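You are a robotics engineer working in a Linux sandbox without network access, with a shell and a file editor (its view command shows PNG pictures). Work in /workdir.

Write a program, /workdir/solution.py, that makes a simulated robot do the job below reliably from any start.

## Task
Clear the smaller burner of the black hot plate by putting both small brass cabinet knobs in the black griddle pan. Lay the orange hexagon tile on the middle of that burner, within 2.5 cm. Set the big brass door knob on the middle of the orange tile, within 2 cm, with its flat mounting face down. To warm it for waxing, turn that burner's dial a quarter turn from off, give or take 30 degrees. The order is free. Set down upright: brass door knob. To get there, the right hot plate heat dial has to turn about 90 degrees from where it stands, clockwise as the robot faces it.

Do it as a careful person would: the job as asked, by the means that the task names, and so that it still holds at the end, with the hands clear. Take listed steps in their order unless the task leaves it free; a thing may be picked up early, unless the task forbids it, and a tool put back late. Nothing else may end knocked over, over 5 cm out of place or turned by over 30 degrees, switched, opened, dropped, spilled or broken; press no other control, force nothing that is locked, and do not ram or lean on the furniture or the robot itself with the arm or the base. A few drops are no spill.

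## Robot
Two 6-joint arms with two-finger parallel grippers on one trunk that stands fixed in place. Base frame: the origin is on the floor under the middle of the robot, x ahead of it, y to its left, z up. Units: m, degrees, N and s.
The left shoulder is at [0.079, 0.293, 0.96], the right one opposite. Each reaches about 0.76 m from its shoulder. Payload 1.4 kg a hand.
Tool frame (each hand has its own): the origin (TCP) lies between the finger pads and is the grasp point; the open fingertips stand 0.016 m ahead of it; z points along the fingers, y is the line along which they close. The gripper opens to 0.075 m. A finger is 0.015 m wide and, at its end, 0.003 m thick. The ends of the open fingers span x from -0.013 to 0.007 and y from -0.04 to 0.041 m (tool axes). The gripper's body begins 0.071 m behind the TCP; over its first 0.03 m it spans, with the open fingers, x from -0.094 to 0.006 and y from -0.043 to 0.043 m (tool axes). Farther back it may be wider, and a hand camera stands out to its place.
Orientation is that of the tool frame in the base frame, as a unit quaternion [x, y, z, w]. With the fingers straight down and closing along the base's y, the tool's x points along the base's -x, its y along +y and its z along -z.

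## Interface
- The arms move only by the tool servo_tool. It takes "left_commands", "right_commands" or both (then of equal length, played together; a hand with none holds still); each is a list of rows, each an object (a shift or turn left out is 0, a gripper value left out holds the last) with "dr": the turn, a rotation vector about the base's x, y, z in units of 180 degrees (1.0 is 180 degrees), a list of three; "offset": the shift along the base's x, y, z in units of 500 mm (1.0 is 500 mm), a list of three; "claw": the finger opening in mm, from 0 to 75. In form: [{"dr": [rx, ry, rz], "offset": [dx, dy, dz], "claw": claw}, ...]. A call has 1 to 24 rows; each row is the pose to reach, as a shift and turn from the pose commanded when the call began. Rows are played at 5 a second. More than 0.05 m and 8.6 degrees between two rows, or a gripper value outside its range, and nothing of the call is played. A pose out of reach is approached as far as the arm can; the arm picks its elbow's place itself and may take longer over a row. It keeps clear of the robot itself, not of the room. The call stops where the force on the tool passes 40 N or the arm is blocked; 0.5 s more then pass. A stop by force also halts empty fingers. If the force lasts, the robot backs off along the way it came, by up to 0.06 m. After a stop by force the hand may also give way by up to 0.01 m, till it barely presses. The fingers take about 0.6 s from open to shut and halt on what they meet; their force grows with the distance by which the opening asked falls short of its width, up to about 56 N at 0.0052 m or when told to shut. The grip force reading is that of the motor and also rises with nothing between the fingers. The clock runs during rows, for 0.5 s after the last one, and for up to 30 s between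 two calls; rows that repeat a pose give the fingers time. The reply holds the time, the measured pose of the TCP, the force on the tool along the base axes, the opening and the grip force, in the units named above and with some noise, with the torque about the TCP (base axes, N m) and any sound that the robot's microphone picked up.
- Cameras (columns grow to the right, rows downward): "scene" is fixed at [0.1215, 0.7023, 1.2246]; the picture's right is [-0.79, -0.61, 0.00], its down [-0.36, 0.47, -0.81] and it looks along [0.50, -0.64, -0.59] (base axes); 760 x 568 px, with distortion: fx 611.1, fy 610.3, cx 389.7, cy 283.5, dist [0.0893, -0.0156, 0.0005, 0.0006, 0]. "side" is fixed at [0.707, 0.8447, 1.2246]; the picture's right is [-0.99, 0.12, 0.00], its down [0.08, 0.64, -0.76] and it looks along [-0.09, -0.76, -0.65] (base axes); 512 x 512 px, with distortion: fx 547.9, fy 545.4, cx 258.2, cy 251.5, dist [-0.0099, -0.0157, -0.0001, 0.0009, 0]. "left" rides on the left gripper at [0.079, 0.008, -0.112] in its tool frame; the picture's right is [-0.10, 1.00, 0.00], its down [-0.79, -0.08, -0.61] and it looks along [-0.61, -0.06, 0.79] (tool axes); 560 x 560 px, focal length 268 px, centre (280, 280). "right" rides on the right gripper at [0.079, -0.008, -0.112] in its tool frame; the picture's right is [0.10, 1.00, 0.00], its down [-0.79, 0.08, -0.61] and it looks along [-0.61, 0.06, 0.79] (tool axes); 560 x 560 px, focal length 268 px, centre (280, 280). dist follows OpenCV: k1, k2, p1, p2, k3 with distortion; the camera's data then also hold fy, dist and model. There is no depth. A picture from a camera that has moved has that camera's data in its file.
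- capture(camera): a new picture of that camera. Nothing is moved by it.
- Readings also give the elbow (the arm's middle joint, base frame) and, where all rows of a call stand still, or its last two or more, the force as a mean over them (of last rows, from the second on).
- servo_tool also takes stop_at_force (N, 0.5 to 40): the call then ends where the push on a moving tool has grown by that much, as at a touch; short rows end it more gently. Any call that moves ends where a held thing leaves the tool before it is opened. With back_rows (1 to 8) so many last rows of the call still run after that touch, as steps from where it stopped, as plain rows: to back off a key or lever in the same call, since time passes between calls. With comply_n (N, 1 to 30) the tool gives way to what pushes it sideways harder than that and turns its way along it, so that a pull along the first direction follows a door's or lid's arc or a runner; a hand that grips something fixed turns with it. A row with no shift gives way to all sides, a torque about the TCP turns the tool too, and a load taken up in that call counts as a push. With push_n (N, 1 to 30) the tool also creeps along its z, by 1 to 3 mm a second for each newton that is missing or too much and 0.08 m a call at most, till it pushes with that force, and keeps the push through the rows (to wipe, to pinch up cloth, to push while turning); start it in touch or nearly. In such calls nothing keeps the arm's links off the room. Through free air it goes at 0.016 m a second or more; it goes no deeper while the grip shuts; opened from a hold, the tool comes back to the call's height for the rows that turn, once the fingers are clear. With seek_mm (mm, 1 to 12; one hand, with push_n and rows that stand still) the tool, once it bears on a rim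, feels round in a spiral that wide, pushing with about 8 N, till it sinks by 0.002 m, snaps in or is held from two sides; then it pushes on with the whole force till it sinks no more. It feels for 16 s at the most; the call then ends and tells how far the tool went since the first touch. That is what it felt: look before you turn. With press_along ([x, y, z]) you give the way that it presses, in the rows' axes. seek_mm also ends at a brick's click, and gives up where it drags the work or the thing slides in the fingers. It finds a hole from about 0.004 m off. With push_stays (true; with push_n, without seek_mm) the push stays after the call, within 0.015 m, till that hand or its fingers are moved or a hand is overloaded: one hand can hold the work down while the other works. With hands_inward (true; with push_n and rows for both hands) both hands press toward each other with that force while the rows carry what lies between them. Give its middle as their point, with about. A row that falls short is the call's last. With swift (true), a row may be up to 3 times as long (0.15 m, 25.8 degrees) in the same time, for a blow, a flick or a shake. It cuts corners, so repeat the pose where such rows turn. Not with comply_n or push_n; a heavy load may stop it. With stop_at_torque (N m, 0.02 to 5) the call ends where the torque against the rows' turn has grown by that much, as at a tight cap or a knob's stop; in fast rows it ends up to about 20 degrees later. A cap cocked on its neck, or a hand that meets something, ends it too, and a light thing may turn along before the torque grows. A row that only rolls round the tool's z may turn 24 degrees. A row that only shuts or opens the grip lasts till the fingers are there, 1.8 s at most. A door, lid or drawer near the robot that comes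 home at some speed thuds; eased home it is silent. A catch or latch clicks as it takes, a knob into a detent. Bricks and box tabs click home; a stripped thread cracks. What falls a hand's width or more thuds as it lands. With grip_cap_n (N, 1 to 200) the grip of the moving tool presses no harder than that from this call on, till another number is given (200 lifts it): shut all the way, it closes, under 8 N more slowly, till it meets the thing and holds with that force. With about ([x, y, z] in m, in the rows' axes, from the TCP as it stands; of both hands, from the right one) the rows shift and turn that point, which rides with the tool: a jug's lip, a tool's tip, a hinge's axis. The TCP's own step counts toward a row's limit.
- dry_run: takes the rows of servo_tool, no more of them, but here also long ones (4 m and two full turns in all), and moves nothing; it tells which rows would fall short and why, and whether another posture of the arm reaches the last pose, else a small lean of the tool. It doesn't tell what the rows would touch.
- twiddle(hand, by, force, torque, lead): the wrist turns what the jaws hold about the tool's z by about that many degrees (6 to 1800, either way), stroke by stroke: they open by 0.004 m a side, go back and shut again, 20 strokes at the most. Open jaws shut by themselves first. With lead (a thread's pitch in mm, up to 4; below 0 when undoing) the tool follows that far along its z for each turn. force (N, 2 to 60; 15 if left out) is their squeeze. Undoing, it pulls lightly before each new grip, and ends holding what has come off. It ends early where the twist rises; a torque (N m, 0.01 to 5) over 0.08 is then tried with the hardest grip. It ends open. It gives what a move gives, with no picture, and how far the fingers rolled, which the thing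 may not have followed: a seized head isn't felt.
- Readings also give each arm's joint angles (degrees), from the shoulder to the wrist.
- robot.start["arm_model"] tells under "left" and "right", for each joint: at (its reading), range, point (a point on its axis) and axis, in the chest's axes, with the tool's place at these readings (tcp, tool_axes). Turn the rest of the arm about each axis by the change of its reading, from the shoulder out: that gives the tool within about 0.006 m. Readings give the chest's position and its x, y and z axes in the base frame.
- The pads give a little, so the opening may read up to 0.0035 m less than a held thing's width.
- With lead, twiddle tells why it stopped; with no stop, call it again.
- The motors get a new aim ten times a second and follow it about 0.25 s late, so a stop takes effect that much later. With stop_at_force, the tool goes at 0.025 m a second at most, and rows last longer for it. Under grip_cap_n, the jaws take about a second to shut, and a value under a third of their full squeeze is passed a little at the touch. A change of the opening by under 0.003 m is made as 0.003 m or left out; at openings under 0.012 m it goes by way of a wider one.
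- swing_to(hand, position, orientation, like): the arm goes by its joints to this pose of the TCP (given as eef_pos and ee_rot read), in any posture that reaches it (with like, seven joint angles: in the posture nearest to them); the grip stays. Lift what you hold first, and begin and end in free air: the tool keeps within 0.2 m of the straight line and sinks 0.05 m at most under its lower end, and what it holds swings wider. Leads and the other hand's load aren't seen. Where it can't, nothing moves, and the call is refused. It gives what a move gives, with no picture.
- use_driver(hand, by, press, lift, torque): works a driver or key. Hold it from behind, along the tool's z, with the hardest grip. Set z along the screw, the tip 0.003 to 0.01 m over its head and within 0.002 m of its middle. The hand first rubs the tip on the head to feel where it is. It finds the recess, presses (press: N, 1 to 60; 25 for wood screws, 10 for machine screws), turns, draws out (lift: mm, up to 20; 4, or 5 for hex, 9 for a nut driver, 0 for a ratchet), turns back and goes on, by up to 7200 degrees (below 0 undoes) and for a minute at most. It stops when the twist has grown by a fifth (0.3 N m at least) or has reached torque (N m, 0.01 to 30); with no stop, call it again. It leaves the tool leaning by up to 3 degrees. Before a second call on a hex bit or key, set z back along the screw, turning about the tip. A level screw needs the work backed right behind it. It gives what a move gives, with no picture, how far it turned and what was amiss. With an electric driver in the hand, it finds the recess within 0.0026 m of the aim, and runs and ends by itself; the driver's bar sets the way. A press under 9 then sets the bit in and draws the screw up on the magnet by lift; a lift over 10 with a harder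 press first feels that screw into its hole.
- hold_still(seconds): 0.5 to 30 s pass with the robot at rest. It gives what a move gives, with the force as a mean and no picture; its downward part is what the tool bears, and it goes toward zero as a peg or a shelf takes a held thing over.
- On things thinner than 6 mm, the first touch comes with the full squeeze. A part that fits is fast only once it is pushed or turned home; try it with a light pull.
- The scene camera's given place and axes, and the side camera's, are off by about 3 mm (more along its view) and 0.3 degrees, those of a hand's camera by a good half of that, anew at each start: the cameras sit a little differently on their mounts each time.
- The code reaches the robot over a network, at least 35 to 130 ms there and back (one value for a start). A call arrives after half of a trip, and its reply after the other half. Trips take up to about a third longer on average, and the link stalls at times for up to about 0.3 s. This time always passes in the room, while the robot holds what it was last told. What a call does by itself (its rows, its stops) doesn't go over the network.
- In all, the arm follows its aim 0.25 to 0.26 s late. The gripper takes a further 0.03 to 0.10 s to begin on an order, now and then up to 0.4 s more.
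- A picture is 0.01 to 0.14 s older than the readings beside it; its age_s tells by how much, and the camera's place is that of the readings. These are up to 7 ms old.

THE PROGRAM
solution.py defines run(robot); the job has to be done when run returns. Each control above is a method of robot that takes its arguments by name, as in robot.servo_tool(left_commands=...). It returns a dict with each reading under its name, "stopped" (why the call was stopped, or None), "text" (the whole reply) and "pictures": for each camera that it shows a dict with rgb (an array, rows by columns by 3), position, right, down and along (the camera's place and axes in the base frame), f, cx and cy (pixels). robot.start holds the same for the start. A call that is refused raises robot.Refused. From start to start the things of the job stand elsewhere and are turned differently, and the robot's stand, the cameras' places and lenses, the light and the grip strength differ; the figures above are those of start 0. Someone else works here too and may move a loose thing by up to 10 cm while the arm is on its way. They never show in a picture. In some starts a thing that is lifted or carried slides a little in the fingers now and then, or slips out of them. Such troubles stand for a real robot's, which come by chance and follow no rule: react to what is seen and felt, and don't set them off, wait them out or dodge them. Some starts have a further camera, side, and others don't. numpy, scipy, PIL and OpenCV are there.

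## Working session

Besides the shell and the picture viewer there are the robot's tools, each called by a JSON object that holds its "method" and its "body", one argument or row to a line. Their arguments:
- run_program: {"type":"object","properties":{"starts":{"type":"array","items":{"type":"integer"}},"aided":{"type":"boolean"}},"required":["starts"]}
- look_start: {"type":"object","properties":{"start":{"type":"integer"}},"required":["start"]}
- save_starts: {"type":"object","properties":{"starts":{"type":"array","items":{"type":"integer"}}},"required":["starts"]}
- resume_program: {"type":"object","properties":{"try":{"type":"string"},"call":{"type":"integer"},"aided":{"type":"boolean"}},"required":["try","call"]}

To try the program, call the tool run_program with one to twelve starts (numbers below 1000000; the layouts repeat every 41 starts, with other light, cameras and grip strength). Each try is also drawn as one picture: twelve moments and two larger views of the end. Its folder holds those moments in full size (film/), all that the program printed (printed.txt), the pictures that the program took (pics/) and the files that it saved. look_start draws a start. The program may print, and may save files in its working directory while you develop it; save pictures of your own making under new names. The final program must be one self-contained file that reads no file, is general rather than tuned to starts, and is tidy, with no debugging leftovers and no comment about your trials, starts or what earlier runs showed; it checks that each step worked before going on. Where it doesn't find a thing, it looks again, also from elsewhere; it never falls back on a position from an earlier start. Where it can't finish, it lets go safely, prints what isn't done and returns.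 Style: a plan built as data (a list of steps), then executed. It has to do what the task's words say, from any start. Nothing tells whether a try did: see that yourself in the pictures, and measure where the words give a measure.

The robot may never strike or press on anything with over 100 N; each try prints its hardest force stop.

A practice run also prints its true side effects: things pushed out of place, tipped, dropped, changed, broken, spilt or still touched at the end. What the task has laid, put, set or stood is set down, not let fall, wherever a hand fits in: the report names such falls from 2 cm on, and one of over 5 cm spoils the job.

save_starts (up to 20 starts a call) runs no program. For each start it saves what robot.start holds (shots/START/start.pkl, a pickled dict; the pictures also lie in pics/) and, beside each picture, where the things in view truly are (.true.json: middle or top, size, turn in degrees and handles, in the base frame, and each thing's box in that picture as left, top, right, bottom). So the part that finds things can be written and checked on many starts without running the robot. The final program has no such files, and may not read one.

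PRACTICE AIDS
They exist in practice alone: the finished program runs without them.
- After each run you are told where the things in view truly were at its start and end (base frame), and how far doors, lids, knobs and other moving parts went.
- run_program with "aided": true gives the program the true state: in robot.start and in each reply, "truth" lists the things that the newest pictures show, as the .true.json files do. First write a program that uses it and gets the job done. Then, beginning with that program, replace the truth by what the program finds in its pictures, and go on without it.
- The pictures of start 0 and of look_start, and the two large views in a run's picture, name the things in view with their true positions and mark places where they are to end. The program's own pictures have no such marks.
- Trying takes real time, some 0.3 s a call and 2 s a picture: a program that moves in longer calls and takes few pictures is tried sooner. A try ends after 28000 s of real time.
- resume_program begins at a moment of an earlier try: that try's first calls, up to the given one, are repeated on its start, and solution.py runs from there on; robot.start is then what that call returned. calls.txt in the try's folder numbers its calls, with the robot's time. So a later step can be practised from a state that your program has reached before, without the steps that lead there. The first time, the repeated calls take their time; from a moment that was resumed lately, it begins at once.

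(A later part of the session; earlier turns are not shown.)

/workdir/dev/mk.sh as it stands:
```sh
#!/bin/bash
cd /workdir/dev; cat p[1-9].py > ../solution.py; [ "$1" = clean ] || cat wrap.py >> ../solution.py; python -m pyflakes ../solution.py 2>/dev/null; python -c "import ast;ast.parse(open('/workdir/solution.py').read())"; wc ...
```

{"method": "run_program", "body": {
  "starts": [0,10],
  "aided": true
}}

```text
start 0: the program crashed; ended at 9 s after 2 calls; force stops 0; side effects: none; picture: runs/015_start0/film.png
truly, at the start (base frame, m): cabinet knob middle [0.59, 0.03, 0.527], turned 180.0 degrees; griddle pan middle [0.686, 0.217, 0.537], turned -30.0 degrees; cabinet knob middle [0.65, 0.05, 0.527], turned 180.0 degrees; hexagon floor tile middle [0.5, -0.22, 0.493], turned 180.0 degrees; right plate top [0.64, 0.015, 0.515], turned -90.0 degrees; brass door knob middle [0.619, -0.248, 0.472], turned 51.0 degrees; right hot plate heat dial middle [0.499, 0.015, 0.479], turned to 210.0 degrees (shut 210.0, open 0.0); soda cup middle [0.53, -0.475, 0.815], turned 180.0 degrees; finish nail box middle [0.5, -0.22, 0.465], turned 180.0 degrees; left hot plate heat dial middle [0.499, 0.265, 0.479], turned to 210.0 degrees (shut 210.0, open 0.0); hot plate middle [0.635, 0.14, 0.477], turned -90.0 degrees
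truly, at the end (base frame, m): cabinet knob middle [0.59, 0.03, 0.527], turned 180.0 degrees; griddle pan middle [0.686, 0.217, 0.537], turned -30.0 degrees; cabinet knob middle [0.65, 0.05, 0.527], turned 180.0 degrees; hexagon floor tile middle [0.5, -0.22, 0.493], turned 180.0 degrees; right plate top [0.64, 0.015, 0.515], turned -90.0 degrees; brass door knob middle [0.619, -0.248, 0.472], turned 51.0 degrees; right hot plate heat dial middle [0.499, 0.015, 0.479], turned to 210.0 degrees (shut 210.0, open 0.0); finish nail box middle [0.5, -0.22, 0.465], turned 180.0 degrees; left hot plate heat dial middle [0.499, 0.265, 0.479], turned to 210.0 degrees (shut 210.0, open 0.0); soda cup middle [0.53, -0.475, 0.815], turned 180.0 degrees; hot plate middle [0.635, 0.14, 0.477], turned -90.0 degrees; microwave door middle [0.448, -0.614, 0.591], turned to 0.0 degrees (shut 0.0, open 100.0)
truly, parts that move: right hot plate heat dial turns from 210 (shut) to 0 (open) degrees: 210 at the start, 210 to 210 on the way, 210 at the end; left hot plate heat dial turns from 210 (shut) to 0 (open) degrees: 210 at the start, 210 to 210 on the way, 210 at the end; microwave door turns from 0 (shut) to 100 (open) degrees: 0 at the start, 0 to 0 on the way, 0 at the end
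      [0] TRUE cabinet knob [0.59, 0.03, 0.527] 180.0 0
      [0] TRUE cabinet knob [0.65, 0.05, 0.527] 180.0 0
      [0] TRUE griddle pan [0.686, 0.217, 0.537] -30.0 0
      [0] TRUE hexagon floor tile [0.5, -0.22, 0.493] 180.0 0
      [0] TRUE brass door knob [0.619, -0.248, 0.472] 51.0 0
      [0] TRUE finish nail box [0.5, -0.22, 0.465] 180.0 0
      [0] TRUE hot plate [0.635, 0.14, 0.477] -90.0 0
   [0] survey True [642.6  12.7 440.1] 0.1 pan [-19.7 240.4] corner [-239.2 -414.2] [-0.1 -1.2  1.5 -2.5  1.3  2.9] [-0.2  0.2 -0.  -1.   0.9  3. ]
   [1] travel right c0.0 h18 p90 i232 err [-1.   0.4 -0.4]
Traceback (most recent call last):
  File "solution.py", line 1566, in run
    _P = _Proxy(robot); t0 = _time.process_time(); _run(_P); print('cpu', round(_time.process_time() - t0))
                                                   ~~~~^^^^
  File "solution.py", line 1499, in run
    if any(attempt(Job.survey, job) for _ in range(2)):
       ~~~^^^^^^^^^^^^^^^^^^^^^^^^^^^^^^^^^^^^^^^^^^^^
  File "solution.py", line 1499, in <genexpr>
    if any(attempt(Job.survey, job) for _ in range(2)):
           ~~~~~~~^^^^^^^^^^^^^^^^^
  File "solution.py", line 1478, in attempt
    action(job)
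    ~~~~~~^^^^^
  File "solution.py", line 1137, in survey
    hands.insert(0, site.view(arm.side))
                    ~~~~~~~~~^^^^^^^^^^
  File "solution.py", line 564, in view
    view.joints = self.arms[camera].read_joints()
                  ~~~~~~~~~~~~~~~~~~~~~~~~~~~~~^^
  File "solution.py", line 375, in read_joints
    angles, mirror = self.reading("joint angles"), -SIDES[self.side]
                     ~~~~~~~~~~~~^^^^^^^^^^^^^^^^
  File "solution.py", line 369, in reading
    return self.reply[f"{self.side}_{name}"]
           ~~~~~~~~~~^^^^^^^^^^^^^^^^^^^^^^^
KeyError: 'right_joint angles'

start 10: the program crashed; ended at 9 s after 2 calls; force stops 0; side effects: none; picture: runs/015_start10/film.png
truly, at the start (base frame, m): cabinet knob middle [0.54, 0.03, 0.527], turned 180.0 degrees; griddle pan middle [0.636, 0.217, 0.537], turned -30.0 degrees; cabinet knob middle [0.6, 0.05, 0.527], turned 180.0 degrees; hexagon floor tile middle [0.45, -0.22, 0.493], turned 180.0 degrees; right plate top [0.59, 0.015, 0.515], turned -90.0 degrees; brass door knob middle [0.579, -0.286, 0.472], turned 13.0 degrees; right hot plate heat dial middle [0.449, 0.015, 0.479], turned to 210.0 degrees (shut 210.0, open 0.0); soda cup middle [0.48, -0.475, 0.815], turned 180.0 degrees; finish nail box middle [0.45, -0.22, 0.465], turned 180.0 degrees; left hot plate heat dial middle [0.449, 0.265, 0.479], turned to 210.0 degrees (shut 210.0, open 0.0); hot plate middle [0.585, 0.14, 0.477], turned -90.0 degrees
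truly, at the end (base frame, m): cabinet knob middle [0.54, 0.03, 0.527], turned 180.0 degrees; griddle pan middle [0.636, 0.217, 0.537], turned -30.0 degrees; cabinet knob middle [0.6, 0.05, 0.527], turned 180.0 degrees; hexagon floor tile middle [0.45, -0.22, 0.493], turned 180.0 degrees; right plate top [0.59, 0.015, 0.515], turned -90.0 degrees; brass door knob middle [0.579, -0.286, 0.472], turned 13.0 degrees; right hot plate heat dial middle [0.449, 0.015, 0.479], turned to 210.0 degrees (shut 210.0, open 0.0); finish nail box middle [0.45, -0.22, 0.465], turned 180.0 degrees; left hot plate heat dial middle [0.449, 0.265, 0.479], turned to 210.0 degrees (shut 210.0, open 0.0); soda cup middle [0.48, -0.475, 0.815], turned 180.0 degrees; hot plate middle [0.585, 0.14, 0.477], turned -90.0 degrees; microwave door middle [0.398, -0.614, 0.591], turned to 0.0 degrees (shut 0.0, open 100.0)
truly, parts that move: right hot plate heat dial turns from 210 (shut) to 0 (open) degrees: 210 at the start, 210 to 210 on the way, 210 at the end; left hot plate heat dial turns from 210 (shut) to 0 (open) degrees: 210 at the start, 210 to 210 on the way, 210 at the end; microwave door turns from 0 (shut) to 100 (open) degrees: 0 at the start, 0 to 0 on the way, 0 at the end
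      [0] TRUE cabinet knob [0.54, 0.03, 0.527] 180.0 0
      [0] TRUE cabinet knob [0.6, 0.05, 0.527] 180.0 0
      [0] TRUE griddle pan [0.636, 0.217, 0.537] -30.0 0
      [0] TRUE hexagon floor tile [0.45, -0.22, 0.493] 180.0 0
      [0] TRUE brass door knob [0.579, -0.286, 0.472] 13.0 0
      [0] TRUE finish nail box [0.45, -0.22, 0.465] 180.0 0
      [0] TRUE hot plate [0.585, 0.14, 0.477] -90.0 0
   [0] survey True [588.7  11.4 436.6] -0.1 pan [-19.5 239.9] corner [-240.3 -418.2] [ 0.2  1.  -0.5  0.6 -0.1  4. ] [-0.7 -1.1  1.4 -0.5 -0.2 -1.7]
   [1] travel right c0.0 h20 p90 i232 err [1.1 0.9 0.6]
Traceback (most recent call last):
  File "solution.py", line 1566, in run
    _P = _Proxy(robot); t0 = _time.process_time(); _run(_P); print('cpu', round(_time.process_time() - t0))
                                                   ~~~~^^^^
  File "solution.py", line 1499, in run
    if any(attempt(Job.survey, job) for _ in range(2)):
       ~~~^^^^^^^^^^^^^^^^^^^^^^^^^^^^^^^^^^^^^^^^^^^^
  File "solution.py", line 1499, in <genexpr>
    if any(attempt(Job.survey, job) for _ in range(2)):
           ~~~~~~~^^^^^^^^^^^^^^^^^
  File "solution.py", line 1478, in attempt
    action(job)
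    ~~~~~~^^^^^
  File "solution.py", line 1137, in survey
    hands.insert(0, site.view(arm.side))
                    ~~~~~~~~~^^^^^^^^^^
  File "solution.py", line 564, in view
    view.joints = self.arms[camera].read_joints()
                  ~~~~~~~~~~~~~~~~~~~~~~~~~~~~~^^
  File "solution.py", line 375, in read_joints
    angles, mirror = self.reading("joint angles"), -SIDES[self.side]
                     ~~~~~~~~~~~~^^^^^^^^^^^^^^^^
  File "solution.py", line 369, in reading
    return self.reply[f"{self.side}_{name}"]
           ~~~~~~~~~~^^^^^^^^^^^^^^^^^^^^^^^
KeyError: 'right_joint angles'
```

```bash
cd /workdir/dev; python - <<'E'
s=open('p5.py').read()
old='''        for arm in self.arms.values():
            arm.reply = reply
'''
assert old in s
s=s.replace(old,'')
open('p5.py','w').write(s)
E
./mk.sh; grep -n "def view" -A6 p5.py
```

```text
1564 ../solution.py
76:    def view(self, camera, reply=None):
77-        """A new picture, placed as well as is known, with the arms masked out."""
78-        reply = reply or self.robot.capture(camera=camera)
79-        view = View(reply["pictures"][camera])
80-        view.camera, view.mount = camera, (view.eye, view.axes)
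81-        if camera in self.arms:
82-            view.joints = self.arms[camera].read_joints()
```

{"method": "run_program", "body": {
  "starts": [0],
  "aided": true
}}

```text
start 0: the program ran to its end; ended at 317 s after 187 calls; force stops 0; side effects: none; picture: runs/016_start0/film.png
truly, at the start (base frame, m): cabinet knob middle [0.59, 0.03, 0.527], turned 180.0 degrees; griddle pan middle [0.686, 0.217, 0.537], turned -30.0 degrees; cabinet knob middle [0.65, 0.05, 0.527], turned 180.0 degrees; hexagon floor tile middle [0.5, -0.22, 0.493], turned 180.0 degrees; right plate top [0.64, 0.015, 0.515], turned -90.0 degrees; brass door knob middle [0.619, -0.248, 0.472], turned 51.0 degrees; right hot plate heat dial middle [0.499, 0.015, 0.479], turned to 210.0 degrees (shut 210.0, open 0.0); soda cup middle [0.53, -0.475, 0.815], turned 180.0 degrees; finish nail box middle [0.5, -0.22, 0.465], turned 180.0 degrees; left hot plate heat dial middle [0.499, 0.265, 0.479], turned to 210.0 degrees (shut 210.0, open 0.0); hot plate middle [0.635, 0.14, 0.477], turned -90.0 degrees
truly, at the end (base frame, m): cabinet knob middle [0.624, 0.216, 0.532], turned -171.0 degrees; griddle pan middle [0.686, 0.217, 0.537], turned -30.0 degrees; cabinet knob middle [0.587, 0.253, 0.532], turned -162.0 degrees; hexagon floor tile middle [0.647, 0.016, 0.518], turned -124.0 degrees; right plate top [0.64, 0.015, 0.515], turned -90.0 degrees; brass door knob middle [0.653, 0.019, 0.554], turned 56.0 degrees; right hot plate heat dial middle [0.499, 0.015, 0.479], turned to 119.3 degrees (shut 210.0, open 0.0); soda cup middle [0.53, -0.475, 0.815], turned 180.0 degrees
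truly, parts that move: right hot plate heat dial turns from 210 (shut) to 0 (open) degrees: 210 at the start, 119.3 to 210 on the way, 119.3 at the end; left hot plate heat dial turns from 210 (shut) to 0 (open) degrees: 210 at the start, 210 to 210 on the way, 210 at the end; microwave door turns from 0 (shut) to 100 (open) degrees: 0 at the start, 0 to 0 on the way, 0 at the end
e[-0.8  1.2 -0. ] firs e[-0.1  1.6 -0. ] seco e[ 0.1  1.  -0. ]
Next: the dial a quarter turn from off
   [124] travel left c3.4 h16 p36 i64 err [-3.7 -0.1 -2.9]
   [125] weak update 0.34
   [127] dial [ 6.7 73.9] 0.0
   [131] settle [-0.  -0.6  0.7] sag [-0.1 -0.2 -0.1 -0.3 -0.1 -0. ]
   [133] grip (0,) 0.0322 err [-1.   1.  -3.5] F [0.3, 0.1, 2.6]
Trouble: a move of the left arm was refused: row 7 steps farther than a row can; nothing moved
   [134] grip (0.052199999999999996,) 0.0523 err [ 0.2 -0.8  0.1] F [-0.3, 1.4, 3.5]
   [139] observe ['left', 'scene', 'side'] tile e[0.4 0.2 0.2] door e[-0.1  2.2 -0.3] firs e[-0.   1.5 -0. ] seco e[ 0.2  0.9 -0. ]
Next: the dial a quarter turn from off
   [140] travel left c1.6 h13 p29 i76 err [ 2.9 -3.4  5. ]
   [143] weak update 0.34
   [143] dial [ 1.4 73.2] 0.2
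   [144] settle [-0.4 -0.4  1.2] sag [ 0.1 -0.2 -0.  -0.   0.1  0.1]
   [146] grip (0,) 0.0307 err [-1.7  2.9 -3.3] F [-0.4, -0.4, 3.7]
Trouble: a move of the left arm was refused: row 7 steps farther than a row can; nothing moved
   [147] grip (0.0507,) 0.0507 err [-1.1 -0.4 -1.2] F [-0.8, 0.4, 4.6]
   [152] observe ['left', 'scene', 'side'] tile e[0.4 0.1 0.2] door e[-0.1  2.2 -0.3] firs e[-0.   1.5 -0. ] seco e[ 0.7  0.9 -0. ]
Next: the dial a quarter turn from off
   [153] travel left c4.3 h3 p26 i103 err [ 2.6 -2.3  3.8]
   [156] dial [ 3.8 65.1] 0.3
   [156] settle [-1.  -0.7 -0.7] sag [-0.  -0.2 -0.   0.2 -0.1  0.1]
   [158] grip (0,) 0.032 err [ 0.1  1.7 -1.8] F [-1.9, 1.1, 3.1]
   [160] grip (0.05,) 0.0499 err [-0.3  0.2 -1.3] F [-1.6, 2.4, 5.8]
   [162] dial [44.9 90.4] 44.9
   [166] observe ['left', 'scene', 'side'] tile e[0.3 0.2 0.1] door e[-0.2  1.8 -0.4] firs e[-0.1  1.6 -0. ] seco e[ 0.2  1.  -0. ]
Next: the dial a quarter turn from off
   [167] travel left c0.3 h4 p26 i102 err [ 1.6 -0.1  0.5]
   [170] weak update 0.21
   [170] dial [45.2 83.2] 44.9
   [171] settle [-0.2  1.2 -0.1] sag [-0.  -0.  -0.1 -0.1 -0.2  0.1]
   [173] grip (0,) 0.0334 err [ 0.   3.2 -3.8] F [0.3, -0.7, 2.1]
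   [175] grip (0.05,) 0.0504 err [-1.3  3.1 -3.8] F [-0.5, 0.3, 1.3]
   [177] weak update 0.22
   [177] dial [91. 89.] 90.7
   [181] observe ['left', 'scene', 'side'] tile e[0.4 0.3 0.1] door e[ 0.3 -0.2 -0.4] firs e[-0.   1.7 -0. ] seco e[ 0.2  1.1 -0. ]
   [183] travel left c0.0 h-41 p90 i10 err [ 1.6 -0.   1.3]
   [185] observe ['scene', 'side'] tile e[0.4 0.3 0.1] door e[ 1.4 -2.2 -0.4] firs e[-0.5  1.7 -0. ] seco e[ 0.2  0.6 -0. ]
The job is done.
cpu 45
```

```bash
cd /workdir; head -118 runs/016_start0/printed.txt | tail -110 | cut -c1-230
```

```text
   [1] travel right c0.0 h18 p90 i232 err [ 0.   1.2 -0.2]
   [3] travel right c0.0 h43 p90 i10 err [-0.4  1.4  0.9]
   [4] travel left c0.0 h-24 p90 i232 err [ 2.1 -0.5 -0.5]
   [5] survey True [645.3   9.3 439.3] 0.1 pan [-19.8 240.7] corner [-239.6 -415. ] [-0.  -0.3  0.7 -2.6  1.5  3. ] [-0.8  0.6 -1.4  0.3  0.8  2.3]
   [5] observe ['left', 'right', 'scene', 'side'] tile e[ 1.1 -1.4  0.5] door e[1.4 0.7 0. ] firs e[ 0.5 -0.5  0.5] seco e[-0.1  0.5  0.5]
   [8] observe ['left', 'scene', 'side'] tile e[ 1.1 -0.4  0.6] door e[1.4 1.7 0. ] firs e[0.9 0.5 0.5] seco e[-0.1  1.   0.5]
Next: one cabinet knob in the pan
   [9] travel left c0.0 h-27 p52 i0 err [-2.9  2.8 -3. ]
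   [10] aim first cabinet knob e[0.6 1.6 0.5] off [ 0.4 -0.1  0.9 -2.5  1.3  3.6]
      [12] TRUE cabinet knob [0.622, -0.022, 0.527] -176.0 0
Trouble: the first cabinet knob is no longer where it was
   [13] grip (0.0701,) 0.0699 err [ 0.6 -1.7  1.2] F [-4.3, 1.9, 3.3]
   [18] observe ['left', 'scene', 'side'] tile e[-0.7  0.1  1. ] door e[ 0.6 -0.2  0. ] firs e[0.8 1.4 0.5] seco e[0.4 1.7 0.5]
Next: one cabinet knob in the pan
   [19] travel left c2.1 h-30 p28 i0 err [0.1 1.7 0.8]
   [20] aim first cabinet knob e[-0.8  1.   0.5] off [ 0.4  0.   0.9 -2.8  1.4  3.8]
   [22] weak update 0.22
   [22] aim first cabinet knob e[-3.   0.9  0.5] off [ 0.3  0.1  0.8 -2.6  1.4  4.1]
   [23] settle [-0.2  0.  -0.7] sag [ 0.1  0.2 -0.4 -0.1  0.2  0.1]
   [24] grip (0,) 0.0267 err [ 0.7 -0.4  1.1] F [-0.8, 1.1, 1.0]
   [25] took first cabinet knob [ 2.1  0.  13.8] w 0.0267 err [-2.4  0.5 -3.9]
   [26] travel left c0.0 h-8 p28 i0 err [2.  0.1 1.6]
      [27] TRUE cabinet knob [0.628, 0.214, 0.56] -171.0 1
   [27] weak update 0.30
   [27] held [ 2.1  0.  13.8] -> [ 2.6  0.  17.2] turn [ 0.  2. -0.] before e[-5.1  5.6  0.5] after e[-2.3  5.2 -1.5] w 0.0267
   [28] settle [-0.4 -0.5  0.7] sag [-0.  -0.1 -0.2 -0.1  0.1  0.2]
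   [30] grip (0.05,) 0.0497 err [1.7 0.4 0.6] F [-2.7, 0.1, 3.8]
      [33] TRUE cabinet knob [0.624, 0.216, 0.532] -171.0 0
   [35] observe ['left', 'scene', 'side'] tile e[0.5 0.5 0.9] door e[-0.2 -0.2  0. ] firs e[-0.5  1.3 -0. ] seco e[-0.5  0.1  0.5]
Next: both cabinet knobs in the pan
   [36] travel left c1.3 h-23 p32 i0 err [ 0.6 -0.7  0.3]
   [37] aim second cabinet knob e[-0.8  1.1  0.5] off [ 0.4 -0.1  1.1 -2.9  1.8  4.1]
   [39] weak update 0.23
   [39] aim second cabinet knob e[-1.3  1.1  0.5] off [ 0.4 -0.1  1.1 -2.8  1.7  4.2]
   [44] settle [-0.7 -0.4  0. ] sag [ 0.  -0.2 -0.   0.1  0.   0.1]
   [45] grip (0,) 0.0267 err [-2.   0.7 -2.8] F [-1.2, -0.4, 0.3]
   [46] took second cabinet knob [-2.2  0.   8.2] w 0.0267 err [-1.3  0.6 -2.2]
   [47] travel left c0.0 h-5 p32 i0 err [-0.1  0.4  1.5]
      [48] TRUE cabinet knob [0.589, 0.25, 0.558] -162.0 1
   [48] held [-2.2  0.   8.2] -> [-0.5  0.  10. ] turn [0. 8. 0.] before e[-4.1  4.1  1.1] after e[-3.5  4.1 -1.2] w 0.0267
   [50] settle [-0.4 -0.2  0.8] sag [-0.1 -0.4  0.2 -0.1 -0.   0.3]
   [52] grip (0.05,) 0.0497 err [-0.1 -0.2  0.5] F [-1.6, -0.2, 3.8]
      [55] TRUE cabinet knob [0.587, 0.253, 0.532] -162.0 0
   [57] observe ['left', 'scene', 'side'] tile e[0.9 0.2 0.9] door e[ 0.2 -0.5  0. ] firs e[-1.3  1.1 -0. ] seco e[-0.4  1.2 -0. ]
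Next: the tile drawn over an edge
   [59] travel left c0.0 h-41 p90 i10 err [0.9 0.9 2.1]
   [60] travel right c0.0 h-1 p70 i56 err [-1.4 -1.8 -4.2]
   [61] aim tile e[-0.8 -0.3  1. ] off [-0.7  0.7 -1.4  0.3  0.6  2.5]
   [62] settle [0.2 0.5 1.1] sag [-0.1 -0.2  0.3 -0.1  0.2 -0.1]
      [67] TRUE hexagon floor tile [0.475, -0.221, 0.493] -179.0 0
   [69] observe ['right', 'scene', 'side'] tile e[-0.8 -0.8  1. ] door e[-0.4 -1.5  0. ] firs e[-0.3  1.6 -0. ] seco e[ 0.6  0.7 -0. ]
Next: the tile on the burner
   [71] travel right c1.2 h-24 p18 i84 err [ 1.2  0.3 -0.2]
   [72] aim tile e[-4.6  3.5  1.8] off [-0.8  0.5 -0.8 -0.3  0.3  2.3]
   [73] settle [-0.3 -1.  -0.4] sag [-0.1 -0.2  0.2 -0.1  0.1 -0.2]
   [74] settle [ 0.5  1.3 -0. ] sag [-0.  -0.3  0.4 -0.   0.  -0.1]
   [76] grip (0,) 0.0061 err [-0.5 -1.4  0.9] F [-1.2, -1.1, -0.3]
   [77] took tile [-18.6   0.   36.7] w 0.0061 err [-0.4 -1.6  1.4]
   [78] travel right c0.2 h35 p34 i74 err [-0.1 -0.4  1.6]
      [79] TRUE hexagon floor tile [0.648, 0.025, 0.558] -114.0 35
   [81] held [-18.6   0.   36.7] -> [-18.6   0.   44.2] turn [-0.  0.  0.] before e[-5.9 -4.   3.7] after e[-0.9 -0.4 -0.7] w 0.0061
   [82] travel right c0.1 h28 p31 i63 err [-0.2 -0.1 -1.3]
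   [82] settle [0.2 0.1 1.3] sag [-0.   0.2 -0.3 -0.4  0.1  0.2]
      [87] TRUE hexagon floor tile [0.647, 0.016, 0.518] -124.0 0
   [89] observe ['right', 'scene', 'side'] tile e[0.9 0.4 0.5] door e[-1.7  1.2  0. ] firs e[ 0.1  1.8 -0. ] seco e[ 0.4  0.7 -0. ]
Next: the door knob upright on the tile's middle
   [90] travel right c0.5 h20 p28 i0 err [ 0.2 -0.6  0. ]
   [91] aim door knob e[-3.6 -2.9  0. ] off [-0.9  0.5 -0.2 -0.1  0.   3.3]
   [93] aim door knob e[-1.6 -3.4  0. ] off [-0.9  0.4 -0.3 -0.1  0.   3.5]
   [98] settle [ 3.4 -1.1  2.8] sag [-0.1 -0.2 -0.   0.1  0.   0.1]
   [99] grip (0,) 0.0586 err [-2.7  0.8 -2.3] F [-0.9, 0.4, 0.7]
   [100] took door knob [ 3.5 -0.  10.6] w 0.0582 err [-3.   0.3 -2.3]
   [101] travel right c0.0 h28 p28 i0 err [2.2 1.1 3. ]
      [102] TRUE brass door knob [0.65, 0.016, 0.58] 57.0 1
   [102] weak update 0.17
   [102] held [ 3.5 -0.  10.6] -> [ 3.5 -0.   8.1] turn [ 0. -0.  0.] before e[1.9 2.5 5.1] after e[-0.   1.4  6.2] w 0.0582
   [107] settle [-1.1 -0.5 -1.9] sag [-0.1  0.1  0.2 -0.1 -0.  -0. ]
   [109] grip (0.075,) 0.075 err [4.  2.4 6.9] F [-0.7, -0.5, 2.0]
      [112] TRUE brass door knob [0.653, 0.019, 0.554] 56.0 0
   [112] weak update 0.22
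   [114] observe ['right', 'scene', 'side'] tile e[0.8 0.2 0.5] door e[13.3  6.3 -0. ] firs e[ 2.5  1.6 -0. ] seco e[ 3.2  0.5 -0. ]
Next: the door knob upright on the tile's middle
   [116] travel right c0.0 h43 p90 i10 err [ 0.3 -0.5  2.2]
   [118] travel left c1.2 h-25 p28 i0 err [-2.5  1.  -2.1]
Trouble: the door knob is no longer where it was
   [120] grip (0.075,) 0.0747 err [ 0.7 -0.5  0.7] F [-3.7, 2.1, 3.1]
   [123] observe ['left', 'scene', 'side'] tile e[0.8 0.2 0.5] door e[-0.8  1.2 -0. ] firs e[-0.1  1.6 -0. ] seco e[ 0.1  1.  -0. ]
Next: the dial a quarter turn from off
   [124] travel left c3.4 h16 p36 i64 err [-3.7 -0.1 -2.9]
   [125] weak update 0.34
   [127] dial [ 6.7 73.9] 0.0
   [131] settle [-0.  -0.6  0.7] sag [-0.1 -0.2 -0.1 -0.3 -0.1 -0. ]
   [133] grip (0,) 0.0322 err [-1.   1.  -3.5] F [0.3, 0.1, 2.6]
Trouble: a move of the left arm was refused: row 7 steps farther than a row can; nothing moved
   [134] grip (0.052199999999999996,) 0.0523 err [ 0.2 -0.8  0.1] F [-0.3, 1.4, 3.5]
   [139] observe ['left', 'scene', 'side'] tile e[0.4 0.2 0.2] door e[-0.1  2.2 -0.3] firs e[-0.   1.5 -0. ] seco e[ 0.2  0.9 -0. ]
Next: the dial a quarter turn from off
   [140] travel left c1.6 h13 p29 i76 err [ 2.9 -3.4  5. ]
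   [143] weak update 0.34
   [143] dial [ 1.4 73.2] 0.2
   [144] settle [-0.4 -0.4  1.2] sag [ 0.1 -0.2 -0.  -0.   0.1  0.1]
   [146] grip (0,) 0.0307 err [-1.7  2.9 -3.3] F [-0.4, -0.4, 3.7]
Trouble: a move of the left arm was refused: row 7 steps farther than a row can; nothing moved
   [147] grip (0.0507,) 0.0507 err [-1.1 -0.4 -1.2] F [-0.8, 0.4, 4.6]
   [152] observe ['left', 'scene', 'side'] tile e[0.4 0.1 0.2] door e[-0.1  2.2 -0.3] firs e[-0.   1.5 -0. ] seco e[ 0.7  0.9 -0. ]
Next: the dial a quarter turn from off
   [153] travel left c4.3 h3 p26 i103 err [ 2.6 -2.3  3.8]
   [156] dial [ 3.8 65.1] 0.3
   [156] settle [-1.  -0.7 -0.7] sag [-0.  -0.2 -0.   0.2 -0.1  0.1]
   [158] grip (0,) 0.032 err [ 0.1  1.7 -1.8] F [-1.9, 1.1, 3.1]
```

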